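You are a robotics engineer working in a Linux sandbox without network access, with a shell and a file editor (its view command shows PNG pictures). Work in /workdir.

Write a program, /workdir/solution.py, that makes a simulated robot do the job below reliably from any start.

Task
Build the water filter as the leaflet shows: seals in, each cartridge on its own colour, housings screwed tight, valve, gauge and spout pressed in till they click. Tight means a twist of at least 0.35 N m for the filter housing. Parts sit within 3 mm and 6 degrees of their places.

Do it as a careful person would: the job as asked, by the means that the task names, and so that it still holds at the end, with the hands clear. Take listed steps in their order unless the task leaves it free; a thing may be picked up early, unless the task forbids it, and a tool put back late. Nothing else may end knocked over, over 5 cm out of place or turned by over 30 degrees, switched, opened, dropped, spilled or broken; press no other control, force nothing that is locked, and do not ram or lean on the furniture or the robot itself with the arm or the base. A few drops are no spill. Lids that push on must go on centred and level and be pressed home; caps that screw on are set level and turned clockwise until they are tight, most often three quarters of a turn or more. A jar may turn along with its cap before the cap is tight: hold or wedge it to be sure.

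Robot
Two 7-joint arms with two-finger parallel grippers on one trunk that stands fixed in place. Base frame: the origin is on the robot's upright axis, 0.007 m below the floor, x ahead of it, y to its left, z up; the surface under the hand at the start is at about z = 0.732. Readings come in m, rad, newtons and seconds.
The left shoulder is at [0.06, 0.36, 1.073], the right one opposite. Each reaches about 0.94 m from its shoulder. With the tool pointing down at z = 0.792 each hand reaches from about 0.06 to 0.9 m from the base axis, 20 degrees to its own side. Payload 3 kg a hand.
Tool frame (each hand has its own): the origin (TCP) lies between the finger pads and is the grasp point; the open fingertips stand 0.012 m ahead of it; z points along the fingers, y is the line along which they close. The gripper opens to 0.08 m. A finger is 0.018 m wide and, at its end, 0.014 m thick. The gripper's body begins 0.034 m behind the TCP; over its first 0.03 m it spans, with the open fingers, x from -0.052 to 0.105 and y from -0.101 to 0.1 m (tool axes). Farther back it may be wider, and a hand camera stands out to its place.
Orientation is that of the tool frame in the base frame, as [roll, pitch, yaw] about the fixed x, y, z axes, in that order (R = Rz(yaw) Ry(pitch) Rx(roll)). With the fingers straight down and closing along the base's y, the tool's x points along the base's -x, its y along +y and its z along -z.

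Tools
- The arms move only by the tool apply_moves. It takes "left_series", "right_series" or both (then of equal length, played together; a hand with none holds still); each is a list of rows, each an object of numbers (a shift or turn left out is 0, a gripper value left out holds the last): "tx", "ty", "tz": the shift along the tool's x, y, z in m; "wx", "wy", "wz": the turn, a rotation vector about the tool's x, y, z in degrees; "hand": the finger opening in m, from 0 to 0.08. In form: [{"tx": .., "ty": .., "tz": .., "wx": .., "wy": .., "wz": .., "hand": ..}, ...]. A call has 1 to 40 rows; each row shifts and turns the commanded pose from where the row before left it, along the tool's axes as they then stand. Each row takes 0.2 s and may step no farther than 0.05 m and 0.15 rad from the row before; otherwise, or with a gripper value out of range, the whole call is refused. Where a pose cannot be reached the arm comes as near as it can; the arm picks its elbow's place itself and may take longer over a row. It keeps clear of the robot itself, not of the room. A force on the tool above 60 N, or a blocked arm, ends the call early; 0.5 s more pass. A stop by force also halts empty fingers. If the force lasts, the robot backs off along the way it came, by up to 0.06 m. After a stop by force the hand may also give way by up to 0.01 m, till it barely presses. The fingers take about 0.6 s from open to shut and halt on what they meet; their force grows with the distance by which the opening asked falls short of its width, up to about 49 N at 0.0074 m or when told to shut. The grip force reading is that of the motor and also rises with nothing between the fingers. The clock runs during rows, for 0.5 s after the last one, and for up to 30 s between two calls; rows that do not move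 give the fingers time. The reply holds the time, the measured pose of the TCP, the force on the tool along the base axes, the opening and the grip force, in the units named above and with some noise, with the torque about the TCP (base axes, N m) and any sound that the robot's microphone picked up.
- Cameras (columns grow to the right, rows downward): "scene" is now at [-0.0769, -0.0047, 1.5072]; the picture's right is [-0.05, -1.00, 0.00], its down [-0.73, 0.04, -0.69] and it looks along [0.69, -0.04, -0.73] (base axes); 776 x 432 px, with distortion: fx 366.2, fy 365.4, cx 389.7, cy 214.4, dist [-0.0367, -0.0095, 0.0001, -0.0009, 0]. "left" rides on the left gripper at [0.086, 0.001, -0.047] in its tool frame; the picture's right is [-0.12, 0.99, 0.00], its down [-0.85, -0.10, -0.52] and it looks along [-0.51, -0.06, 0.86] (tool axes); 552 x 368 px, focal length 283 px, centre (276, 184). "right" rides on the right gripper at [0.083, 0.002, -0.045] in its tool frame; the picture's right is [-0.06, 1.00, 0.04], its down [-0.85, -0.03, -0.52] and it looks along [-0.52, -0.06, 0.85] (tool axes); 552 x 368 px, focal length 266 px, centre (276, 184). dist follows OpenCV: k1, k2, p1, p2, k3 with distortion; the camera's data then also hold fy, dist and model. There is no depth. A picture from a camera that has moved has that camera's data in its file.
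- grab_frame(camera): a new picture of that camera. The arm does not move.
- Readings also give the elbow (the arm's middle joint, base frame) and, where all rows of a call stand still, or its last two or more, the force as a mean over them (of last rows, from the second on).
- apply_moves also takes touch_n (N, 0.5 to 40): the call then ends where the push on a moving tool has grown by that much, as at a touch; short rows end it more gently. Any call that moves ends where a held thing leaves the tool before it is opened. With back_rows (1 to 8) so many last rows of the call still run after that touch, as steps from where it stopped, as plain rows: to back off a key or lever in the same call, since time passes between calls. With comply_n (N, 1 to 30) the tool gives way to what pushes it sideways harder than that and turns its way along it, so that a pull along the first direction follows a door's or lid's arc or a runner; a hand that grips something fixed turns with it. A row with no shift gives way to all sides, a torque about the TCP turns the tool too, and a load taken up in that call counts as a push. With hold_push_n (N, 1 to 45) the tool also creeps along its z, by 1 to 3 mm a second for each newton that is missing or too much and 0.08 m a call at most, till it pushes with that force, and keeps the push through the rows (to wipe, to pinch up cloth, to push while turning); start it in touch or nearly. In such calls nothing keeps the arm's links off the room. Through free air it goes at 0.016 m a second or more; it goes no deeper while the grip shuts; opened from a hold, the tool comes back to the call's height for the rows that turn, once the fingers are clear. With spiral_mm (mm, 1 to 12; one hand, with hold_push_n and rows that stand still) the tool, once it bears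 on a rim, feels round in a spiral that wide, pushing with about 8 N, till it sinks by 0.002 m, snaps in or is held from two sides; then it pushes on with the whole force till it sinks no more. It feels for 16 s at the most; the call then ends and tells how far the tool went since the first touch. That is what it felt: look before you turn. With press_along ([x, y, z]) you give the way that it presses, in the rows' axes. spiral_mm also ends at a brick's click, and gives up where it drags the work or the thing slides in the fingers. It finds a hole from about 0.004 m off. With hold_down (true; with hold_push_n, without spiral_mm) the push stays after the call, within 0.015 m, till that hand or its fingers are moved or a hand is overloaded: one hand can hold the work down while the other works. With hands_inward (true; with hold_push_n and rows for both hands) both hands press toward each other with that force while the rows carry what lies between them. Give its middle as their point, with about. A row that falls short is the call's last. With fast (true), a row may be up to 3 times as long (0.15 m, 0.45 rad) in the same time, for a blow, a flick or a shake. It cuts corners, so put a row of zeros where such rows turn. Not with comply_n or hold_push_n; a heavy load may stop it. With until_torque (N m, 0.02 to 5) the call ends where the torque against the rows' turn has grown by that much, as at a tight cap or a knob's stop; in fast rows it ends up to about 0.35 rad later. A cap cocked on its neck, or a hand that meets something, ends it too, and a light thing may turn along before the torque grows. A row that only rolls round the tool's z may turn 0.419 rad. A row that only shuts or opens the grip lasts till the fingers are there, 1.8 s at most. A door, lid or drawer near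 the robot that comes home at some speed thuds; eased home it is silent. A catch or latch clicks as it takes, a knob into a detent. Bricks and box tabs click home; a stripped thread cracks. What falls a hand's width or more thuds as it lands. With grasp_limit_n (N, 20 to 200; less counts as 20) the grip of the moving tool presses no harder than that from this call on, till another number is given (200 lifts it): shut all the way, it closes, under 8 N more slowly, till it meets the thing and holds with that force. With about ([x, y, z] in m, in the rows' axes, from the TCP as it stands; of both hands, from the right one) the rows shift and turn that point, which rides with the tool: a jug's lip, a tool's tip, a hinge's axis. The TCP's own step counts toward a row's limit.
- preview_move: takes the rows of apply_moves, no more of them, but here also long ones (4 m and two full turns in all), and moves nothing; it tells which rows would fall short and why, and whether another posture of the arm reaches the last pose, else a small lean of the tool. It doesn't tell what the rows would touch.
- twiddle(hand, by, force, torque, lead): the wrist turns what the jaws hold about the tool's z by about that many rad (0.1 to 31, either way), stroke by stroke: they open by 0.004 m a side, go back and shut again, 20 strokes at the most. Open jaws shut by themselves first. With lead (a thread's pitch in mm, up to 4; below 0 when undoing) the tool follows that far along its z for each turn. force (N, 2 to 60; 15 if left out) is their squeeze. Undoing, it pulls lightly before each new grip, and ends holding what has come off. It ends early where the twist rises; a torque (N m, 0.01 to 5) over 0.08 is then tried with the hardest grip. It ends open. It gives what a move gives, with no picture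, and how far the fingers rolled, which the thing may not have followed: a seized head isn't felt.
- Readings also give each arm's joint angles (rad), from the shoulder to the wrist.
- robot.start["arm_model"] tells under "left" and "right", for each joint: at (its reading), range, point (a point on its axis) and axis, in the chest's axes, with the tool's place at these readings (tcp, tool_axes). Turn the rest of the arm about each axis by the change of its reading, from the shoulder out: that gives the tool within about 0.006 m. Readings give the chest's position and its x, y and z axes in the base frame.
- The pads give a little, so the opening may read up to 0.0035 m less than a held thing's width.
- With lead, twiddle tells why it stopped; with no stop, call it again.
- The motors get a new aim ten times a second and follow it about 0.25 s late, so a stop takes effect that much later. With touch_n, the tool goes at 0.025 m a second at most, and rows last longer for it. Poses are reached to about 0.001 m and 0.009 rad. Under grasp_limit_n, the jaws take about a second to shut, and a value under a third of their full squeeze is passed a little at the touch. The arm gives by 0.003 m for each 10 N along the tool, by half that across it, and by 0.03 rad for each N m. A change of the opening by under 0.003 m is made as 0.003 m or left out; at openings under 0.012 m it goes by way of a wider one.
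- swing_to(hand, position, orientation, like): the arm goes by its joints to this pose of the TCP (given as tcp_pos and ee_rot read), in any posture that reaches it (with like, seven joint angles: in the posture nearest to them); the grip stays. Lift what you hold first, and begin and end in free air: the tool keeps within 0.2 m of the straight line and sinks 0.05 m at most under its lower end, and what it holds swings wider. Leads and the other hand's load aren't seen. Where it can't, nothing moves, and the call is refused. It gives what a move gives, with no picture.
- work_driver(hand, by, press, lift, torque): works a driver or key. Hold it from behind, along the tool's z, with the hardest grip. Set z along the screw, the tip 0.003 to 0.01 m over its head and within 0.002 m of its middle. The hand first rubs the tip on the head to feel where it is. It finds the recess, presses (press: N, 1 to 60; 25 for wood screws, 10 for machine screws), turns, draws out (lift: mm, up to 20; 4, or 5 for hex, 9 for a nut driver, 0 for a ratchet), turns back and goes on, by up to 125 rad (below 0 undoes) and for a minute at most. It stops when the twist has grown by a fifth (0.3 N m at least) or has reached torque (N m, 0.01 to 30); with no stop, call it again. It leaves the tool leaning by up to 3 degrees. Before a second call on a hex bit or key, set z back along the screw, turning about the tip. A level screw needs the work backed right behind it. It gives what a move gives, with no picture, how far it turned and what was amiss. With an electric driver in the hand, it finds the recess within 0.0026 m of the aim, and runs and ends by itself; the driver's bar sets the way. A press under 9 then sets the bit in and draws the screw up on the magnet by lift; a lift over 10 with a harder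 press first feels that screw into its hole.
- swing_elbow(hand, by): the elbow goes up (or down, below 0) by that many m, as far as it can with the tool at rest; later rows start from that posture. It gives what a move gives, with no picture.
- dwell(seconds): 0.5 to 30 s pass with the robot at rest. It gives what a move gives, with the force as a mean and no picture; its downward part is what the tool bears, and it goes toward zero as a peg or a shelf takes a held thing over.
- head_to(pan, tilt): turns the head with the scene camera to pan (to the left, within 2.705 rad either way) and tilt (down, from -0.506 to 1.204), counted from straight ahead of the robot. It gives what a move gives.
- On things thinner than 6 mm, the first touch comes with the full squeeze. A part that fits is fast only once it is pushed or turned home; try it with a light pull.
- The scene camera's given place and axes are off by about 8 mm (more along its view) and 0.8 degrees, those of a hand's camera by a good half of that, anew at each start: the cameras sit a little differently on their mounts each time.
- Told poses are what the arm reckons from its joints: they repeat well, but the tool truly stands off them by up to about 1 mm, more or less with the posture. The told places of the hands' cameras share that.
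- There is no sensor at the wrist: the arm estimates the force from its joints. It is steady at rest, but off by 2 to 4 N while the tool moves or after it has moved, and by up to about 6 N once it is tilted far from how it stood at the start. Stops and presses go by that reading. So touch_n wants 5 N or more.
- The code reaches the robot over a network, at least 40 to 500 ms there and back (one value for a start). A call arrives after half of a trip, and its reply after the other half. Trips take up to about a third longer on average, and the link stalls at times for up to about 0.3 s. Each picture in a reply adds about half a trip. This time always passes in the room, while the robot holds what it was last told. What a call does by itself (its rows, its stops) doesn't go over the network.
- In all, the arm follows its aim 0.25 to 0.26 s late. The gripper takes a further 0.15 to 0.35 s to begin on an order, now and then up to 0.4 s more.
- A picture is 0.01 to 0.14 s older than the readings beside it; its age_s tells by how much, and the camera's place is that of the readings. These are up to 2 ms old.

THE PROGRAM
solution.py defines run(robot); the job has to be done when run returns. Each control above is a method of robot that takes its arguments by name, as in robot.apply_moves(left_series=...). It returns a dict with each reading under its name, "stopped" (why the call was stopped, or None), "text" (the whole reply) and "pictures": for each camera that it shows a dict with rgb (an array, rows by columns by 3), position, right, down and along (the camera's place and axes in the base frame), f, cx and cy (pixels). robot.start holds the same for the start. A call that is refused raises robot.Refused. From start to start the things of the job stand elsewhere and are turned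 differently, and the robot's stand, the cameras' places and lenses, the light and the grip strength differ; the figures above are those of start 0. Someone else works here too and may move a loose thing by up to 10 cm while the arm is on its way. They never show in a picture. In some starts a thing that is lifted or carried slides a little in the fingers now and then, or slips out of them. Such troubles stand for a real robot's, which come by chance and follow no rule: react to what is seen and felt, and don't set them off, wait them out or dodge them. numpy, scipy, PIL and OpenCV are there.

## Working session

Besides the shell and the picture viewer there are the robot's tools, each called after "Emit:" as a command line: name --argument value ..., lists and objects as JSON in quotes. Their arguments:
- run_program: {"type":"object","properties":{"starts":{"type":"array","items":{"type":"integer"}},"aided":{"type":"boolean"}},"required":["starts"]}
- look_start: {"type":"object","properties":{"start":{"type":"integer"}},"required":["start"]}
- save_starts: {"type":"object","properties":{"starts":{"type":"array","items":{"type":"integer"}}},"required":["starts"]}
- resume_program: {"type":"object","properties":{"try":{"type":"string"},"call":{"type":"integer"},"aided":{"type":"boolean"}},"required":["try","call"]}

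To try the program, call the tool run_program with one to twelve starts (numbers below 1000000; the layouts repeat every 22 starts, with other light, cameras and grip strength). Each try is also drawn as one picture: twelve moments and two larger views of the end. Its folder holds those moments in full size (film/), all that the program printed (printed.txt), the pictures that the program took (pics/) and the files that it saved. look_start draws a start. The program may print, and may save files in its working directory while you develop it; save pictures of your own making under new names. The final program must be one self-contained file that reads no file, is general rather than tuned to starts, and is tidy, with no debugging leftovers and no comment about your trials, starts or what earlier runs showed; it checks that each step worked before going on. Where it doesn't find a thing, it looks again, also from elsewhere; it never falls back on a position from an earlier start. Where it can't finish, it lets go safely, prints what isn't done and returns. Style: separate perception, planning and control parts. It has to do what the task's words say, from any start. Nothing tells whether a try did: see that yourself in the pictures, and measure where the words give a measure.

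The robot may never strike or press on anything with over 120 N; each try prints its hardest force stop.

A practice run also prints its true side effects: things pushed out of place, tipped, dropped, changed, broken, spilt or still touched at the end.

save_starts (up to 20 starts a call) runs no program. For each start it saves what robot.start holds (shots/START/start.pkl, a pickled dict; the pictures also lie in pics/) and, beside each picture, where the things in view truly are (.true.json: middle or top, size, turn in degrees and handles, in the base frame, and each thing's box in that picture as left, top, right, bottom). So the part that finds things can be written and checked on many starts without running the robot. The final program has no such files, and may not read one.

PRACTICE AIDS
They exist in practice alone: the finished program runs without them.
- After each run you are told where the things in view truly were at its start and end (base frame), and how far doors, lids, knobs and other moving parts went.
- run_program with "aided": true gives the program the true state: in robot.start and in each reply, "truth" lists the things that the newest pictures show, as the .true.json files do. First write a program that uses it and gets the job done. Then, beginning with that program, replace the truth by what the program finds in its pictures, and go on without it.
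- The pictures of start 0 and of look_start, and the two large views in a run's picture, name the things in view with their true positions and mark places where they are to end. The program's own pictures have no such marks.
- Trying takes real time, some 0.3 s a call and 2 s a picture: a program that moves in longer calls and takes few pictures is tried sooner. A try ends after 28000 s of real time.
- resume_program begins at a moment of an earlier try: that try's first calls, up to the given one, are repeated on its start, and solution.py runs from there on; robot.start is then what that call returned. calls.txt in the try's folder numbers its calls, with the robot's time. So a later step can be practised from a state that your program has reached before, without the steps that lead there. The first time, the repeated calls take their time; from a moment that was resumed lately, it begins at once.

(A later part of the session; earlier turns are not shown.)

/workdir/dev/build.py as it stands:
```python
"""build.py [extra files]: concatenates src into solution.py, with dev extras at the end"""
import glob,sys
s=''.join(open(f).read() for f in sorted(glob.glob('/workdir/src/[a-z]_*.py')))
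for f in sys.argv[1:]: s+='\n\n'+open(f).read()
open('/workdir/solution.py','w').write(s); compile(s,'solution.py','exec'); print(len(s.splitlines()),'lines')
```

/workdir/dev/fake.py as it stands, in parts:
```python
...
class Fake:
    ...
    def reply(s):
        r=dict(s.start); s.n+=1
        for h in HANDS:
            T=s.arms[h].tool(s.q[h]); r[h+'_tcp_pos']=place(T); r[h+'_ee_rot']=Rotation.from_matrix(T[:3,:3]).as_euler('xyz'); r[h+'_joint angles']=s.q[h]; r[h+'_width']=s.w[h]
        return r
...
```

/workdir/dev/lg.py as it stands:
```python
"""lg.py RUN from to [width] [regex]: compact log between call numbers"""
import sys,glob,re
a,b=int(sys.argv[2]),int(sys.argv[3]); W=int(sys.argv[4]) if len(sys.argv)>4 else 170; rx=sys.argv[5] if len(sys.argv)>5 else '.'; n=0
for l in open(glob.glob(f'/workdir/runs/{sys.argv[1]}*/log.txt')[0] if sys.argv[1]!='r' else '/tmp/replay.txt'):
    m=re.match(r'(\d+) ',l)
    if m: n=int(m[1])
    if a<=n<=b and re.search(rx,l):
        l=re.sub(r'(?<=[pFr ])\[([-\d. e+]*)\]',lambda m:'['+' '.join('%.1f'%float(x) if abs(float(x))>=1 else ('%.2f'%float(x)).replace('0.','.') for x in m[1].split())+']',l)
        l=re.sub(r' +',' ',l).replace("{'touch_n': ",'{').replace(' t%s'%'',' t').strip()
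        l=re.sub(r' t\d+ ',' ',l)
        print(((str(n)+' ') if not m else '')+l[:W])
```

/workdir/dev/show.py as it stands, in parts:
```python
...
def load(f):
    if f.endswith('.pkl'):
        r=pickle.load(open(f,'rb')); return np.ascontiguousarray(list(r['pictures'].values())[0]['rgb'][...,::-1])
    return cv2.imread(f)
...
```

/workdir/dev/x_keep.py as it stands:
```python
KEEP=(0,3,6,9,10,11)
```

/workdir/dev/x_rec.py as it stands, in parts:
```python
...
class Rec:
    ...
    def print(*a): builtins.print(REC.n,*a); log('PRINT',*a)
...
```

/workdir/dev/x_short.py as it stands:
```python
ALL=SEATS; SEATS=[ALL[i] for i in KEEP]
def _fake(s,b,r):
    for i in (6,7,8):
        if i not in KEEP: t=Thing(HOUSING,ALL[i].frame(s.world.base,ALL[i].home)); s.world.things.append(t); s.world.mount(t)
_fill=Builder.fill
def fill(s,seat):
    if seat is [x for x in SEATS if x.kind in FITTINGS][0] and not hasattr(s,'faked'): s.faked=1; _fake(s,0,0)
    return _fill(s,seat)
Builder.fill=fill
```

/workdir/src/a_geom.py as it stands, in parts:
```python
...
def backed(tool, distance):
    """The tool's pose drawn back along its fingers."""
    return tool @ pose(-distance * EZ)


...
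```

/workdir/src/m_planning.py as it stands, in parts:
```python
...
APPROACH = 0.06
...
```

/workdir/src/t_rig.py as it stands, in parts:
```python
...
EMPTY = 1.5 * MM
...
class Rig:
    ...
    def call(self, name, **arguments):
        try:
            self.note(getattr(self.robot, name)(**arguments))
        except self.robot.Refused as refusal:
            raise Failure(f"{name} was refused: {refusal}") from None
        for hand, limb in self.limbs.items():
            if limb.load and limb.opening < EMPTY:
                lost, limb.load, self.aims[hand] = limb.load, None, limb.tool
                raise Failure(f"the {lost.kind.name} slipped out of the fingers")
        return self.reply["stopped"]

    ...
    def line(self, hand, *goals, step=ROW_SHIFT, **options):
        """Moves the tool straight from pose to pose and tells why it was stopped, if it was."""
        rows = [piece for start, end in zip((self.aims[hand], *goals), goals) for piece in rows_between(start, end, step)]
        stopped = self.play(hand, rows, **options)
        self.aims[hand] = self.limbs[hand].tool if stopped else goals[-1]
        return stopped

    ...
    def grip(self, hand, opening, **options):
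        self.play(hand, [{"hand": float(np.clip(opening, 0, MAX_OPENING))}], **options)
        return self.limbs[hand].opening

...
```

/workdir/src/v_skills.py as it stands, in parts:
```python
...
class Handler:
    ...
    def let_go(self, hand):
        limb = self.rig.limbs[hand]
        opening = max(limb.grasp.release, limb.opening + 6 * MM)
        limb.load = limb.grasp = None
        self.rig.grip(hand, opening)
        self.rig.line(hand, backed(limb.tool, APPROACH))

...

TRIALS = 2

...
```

Emit:
run_program --starts '[18]' --aided true

```text
start 18: the program ran to its end; ended at 159 s after 81 calls; force stops 0; side effects: none; picture: runs/026_start18/film.png
truly, at the start (base frame, m): filter base middle [0.484, 0.163, 0.741], turned -17.0 degrees; red seal middle [0.716, 0.19, 0.732], turned -15.0 degrees; white sediment cartridge middle [0.594, 0.327, 0.766], turned 53.0 degrees; red seal middle [0.714, 0.105, 0.732], turned -22.0 degrees; black carbon cartridge middle [0.751, 0.28, 0.766], turned 26.0 degrees; red seal middle [0.708, 0.013, 0.732], turned -166.0 degrees; orange mineral cartridge middle [0.666, 0.326, 0.766], turned 112.0 degrees; filter housing middle [0.632, -0.047, 0.744], turned 70.0 degrees; filter housing middle [0.439, -0.257, 0.744], turned -77.0 degrees; filter housing middle [0.819, -0.105, 0.78], turned 152.0 degrees; inlet valve middle [0.425, -0.031, 0.724], turned -168.0 degrees; pressure gauge middle [0.741, -0.086, 0.729], turned -68.0 degrees; swan neck spout middle [0.746, -0.222, 0.799], turned -90.0 degrees; fittings block middle [0.676, -0.191, 0.727], turned -90.0 degrees; cardamom cup middle [0.592, 0.399, 0.733], turned 51.0 degrees; chilli cup middle [0.68, 0.455, 0.733], turned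 -53.0 degrees
truly, at the end (base frame, m): filter base middle [0.482, 0.161, 0.741], turned -17.0 degrees; red seal middle [0.716, 0.19, 0.732], turned -15.0 degrees; white sediment cartridge middle [0.594, 0.327, 0.766], turned 53.0 degrees; red seal middle [0.714, 0.105, 0.732], turned -22.0 degrees; black carbon cartridge middle [0.751, 0.281, 0.766], turned 31.0 degrees; red seal middle [0.489, 0.183, 0.746], turned 120.0 degrees; orange mineral cartridge middle [0.666, 0.326, 0.766], turned 112.0 degrees; filter housing middle [0.632, -0.047, 0.744], turned 70.0 degrees; filter housing middle [0.439, -0.257, 0.744], turned -77.0 degrees; filter housing middle [0.819, -0.105, 0.78], turned 152.0 degrees; inlet valve middle [0.425, -0.031, 0.724], turned -168.0 degrees; pressure gauge middle [0.741, -0.086, 0.729], turned -68.0 degrees; leaflet middle [0.91, 0.165, 0.849], turned -90.0 degrees; turmeric cup middle [0.773, 0.406, 0.733], turned -166.0 degrees; seal rest middle [0.715, 0.102, 0.723], turned -93.0 degrees; chilli cup middle [0.68, 0.455, 0.733], turned -53.0 degrees
80 black cartridge: the black cartridge did not come along
81 black cartridge: the black cartridge slipped out of the fingers
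81 Traceback (most recent call last):
  File "solution.py", line 2310, in run
    try: _run(REC)
         ~~~~^^^^^
  File "solution.py", line 2254, in run
    Builder(robot).build()
    ~~~~~~~~~~~~~~~~~~~~^^
  File "solution.py", line 2244, in build
    self.attempt(seat)
    ~~~~~~~~~~~~^^^^^^
  File "solution.py", line 2239, in attempt
    raise Failure(f"the {seat.name} could not be fitted")
<run_path>.Failure: the black cartridge could not be fitted

81 real 134 cpu 27
```

```bash
cd /workdir && python dev/lg.py 026 76 81 330 '^\d|refresh'; python - <<'EOF'
import pickle
R=[]
with open('/workdir/runs/026_start18/rec.pkl','rb') as f:
    while True:
        try: R.append(pickle.load(f))
        except EOFError: break
print(R[80][2]['stopped'], R[80][2]['left_grip_force'], R[79][2]['left_grip_force'],R[81][2]['left_grip_force'])
EOF
```

```text
76 l swing p[740.4 281.7 860.9] F[.90 1.8 1.5] T[-0.18 0.19 0.19] w62.6 q[ 0.11 0.61 0.01 1.81 -0.02 0.55 -3.1 ]
77 pic left
77 refresh black cartridge moved [.57 -.74 1.1] 0.2deg sup 0.63 like 1.00 TE [-.92 .21 -1.5] yaw 26.0 tilt 0
78 l rows2 {7.0} p[751.7 280.0 803.5] F[1.1 .50 1.9] T[-0.02 0.09 0.22] w62.6
79 l grip 0 p[751.6 280.0 803.7] F[1.1 .40 2.0] T[-0.02 0.08 0.2 ] w39.1
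80 l rows5 p[752.1 279.8 865.1] F[.20 .90 3.2] T[-0.12 0.04 0.14] w25.1 ['stopped in row 5 (left hand): the held thing left the tool; the commanded pose is now the measured one']
81 l rows5 p[752.0 279.4 951.9] F[.20 .80 .00] T[-0.11 0.11 0.16] w0.0
stopped in row 5 (left hand): the held thing left the tool; the commanded pose is now the measured one 0.0 67.2 46.8
```

```bash
cd /workdir && python - <<'EOF'
p='src/t_rig.py'; s=open(p).read()
s=s.replace('''            if limb.load and limb.opening < EMPTY:
                lost, limb.load, self.aims[hand] = limb.load, None, limb.tool
''','''            if limb.load and (limb.opening < EMPTY or "left the tool" in str(self.reply["stopped"])):
                lost, limb.load, limb.opening, self.aims[hand] = limb.load, None, 0.0, limb.tool
''')
open(p,'w').write(s)
p='src/v_skills.py'; s=open(p).read()
s=s.replace('''        self.rig.grip(hand, opening)
        self.rig.line(hand, backed(limb.tool, APPROACH))''','''        if limb.opening > EMPTY:
            self.rig.grip(hand, opening)
        self.rig.line(hand, backed(limb.tool, APPROACH))''')
s=s.replace("TRIALS = 2","TRIALS = 3")
open(p,'w').write(s)
EOF
python dev/build.py dev/x_rec.py dev/x_keep.py dev/x_short.py
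```

```text
2327 lines
```

Emit:
run_program --starts '[18]' --aided true

```text
start 18: the program ran to its end; ended at 807 s after 416 calls; force stops 1, the hardest at 60 N; side effects: none; picture: runs/027_start18/film.png
truly, at the start (base frame, m): filter base middle [0.484, 0.163, 0.741], turned -17.0 degrees; red seal middle [0.716, 0.19, 0.732], turned -15.0 degrees; white sediment cartridge middle [0.594, 0.327, 0.766], turned 53.0 degrees; red seal middle [0.714, 0.105, 0.732], turned -22.0 degrees; black carbon cartridge middle [0.751, 0.28, 0.766], turned 26.0 degrees; red seal middle [0.708, 0.013, 0.732], turned -166.0 degrees; orange mineral cartridge middle [0.666, 0.326, 0.766], turned 112.0 degrees; filter housing middle [0.632, -0.047, 0.744], turned 70.0 degrees; filter housing middle [0.439, -0.257, 0.744], turned -77.0 degrees; filter housing middle [0.819, -0.105, 0.78], turned 152.0 degrees; inlet valve middle [0.425, -0.031, 0.724], turned -168.0 degrees; pressure gauge middle [0.741, -0.086, 0.729], turned -68.0 degrees; swan neck spout middle [0.746, -0.222, 0.799], turned -90.0 degrees; fittings block middle [0.676, -0.191, 0.727], turned -90.0 degrees; cardamom cup middle [0.592, 0.399, 0.733], turned 51.0 degrees; chilli cup middle [0.68, 0.455, 0.733], turned -53.0 degrees
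truly, at the end (base frame, m): filter base middle [0.482, 0.16, 0.741], turned -17.0 degrees; red seal middle [0.716, 0.19, 0.732], turned -15.0 degrees; white sediment cartridge middle [0.594, 0.327, 0.766], turned 53.0 degrees; red seal middle [0.714, 0.105, 0.732], turned -22.0 degrees; black carbon cartridge middle [0.489, 0.181, 0.794], turned 149.0 degrees; orange mineral cartridge middle [0.666, 0.326, 0.766], turned 112.0 degrees; filter housing middle [0.632, -0.047, 0.744], turned 70.0 degrees; filter housing middle [0.489, 0.181, 0.812], turned -78.0 degrees; filter housing middle [0.819, -0.105, 0.78], turned 152.0 degrees; inlet valve middle [0.462, -0.171, 0.724], turned 176.0 degrees; pressure gauge middle [0.741, -0.086, 0.729], turned -68.0 degrees; swan neck spout middle [0.746, -0.222, 0.799], turned -90.0 degrees; fittings block middle [0.676, -0.191, 0.727], turned -90.0 degrees; seal rest middle [0.715, 0.102, 0.723], turned -93.0 degrees
224 valve: the valve cannot be got into a useful hold
321 valve: the valve cannot be got into a useful hold
416 valve: the valve cannot be got into a useful hold
416 Traceback (most recent call last):
  File "solution.py", line 2311, in run
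    try: _run(REC)
         ~~~~^^^^^
  File "solution.py", line 2255, in run
    Builder(robot).build()
    ~~~~~~~~~~~~~~~~~~~~^^
  File "solution.py", line 2245, in build
    self.attempt(seat)
    ~~~~~~~~~~~~^^^^^^
  File "solution.py", line 2240, in attempt
    raise Failure(f"the {seat.name} could not be fitted")
<run_path>.Failure: the valve could not be fitted

416 real 716 cpu 104
```

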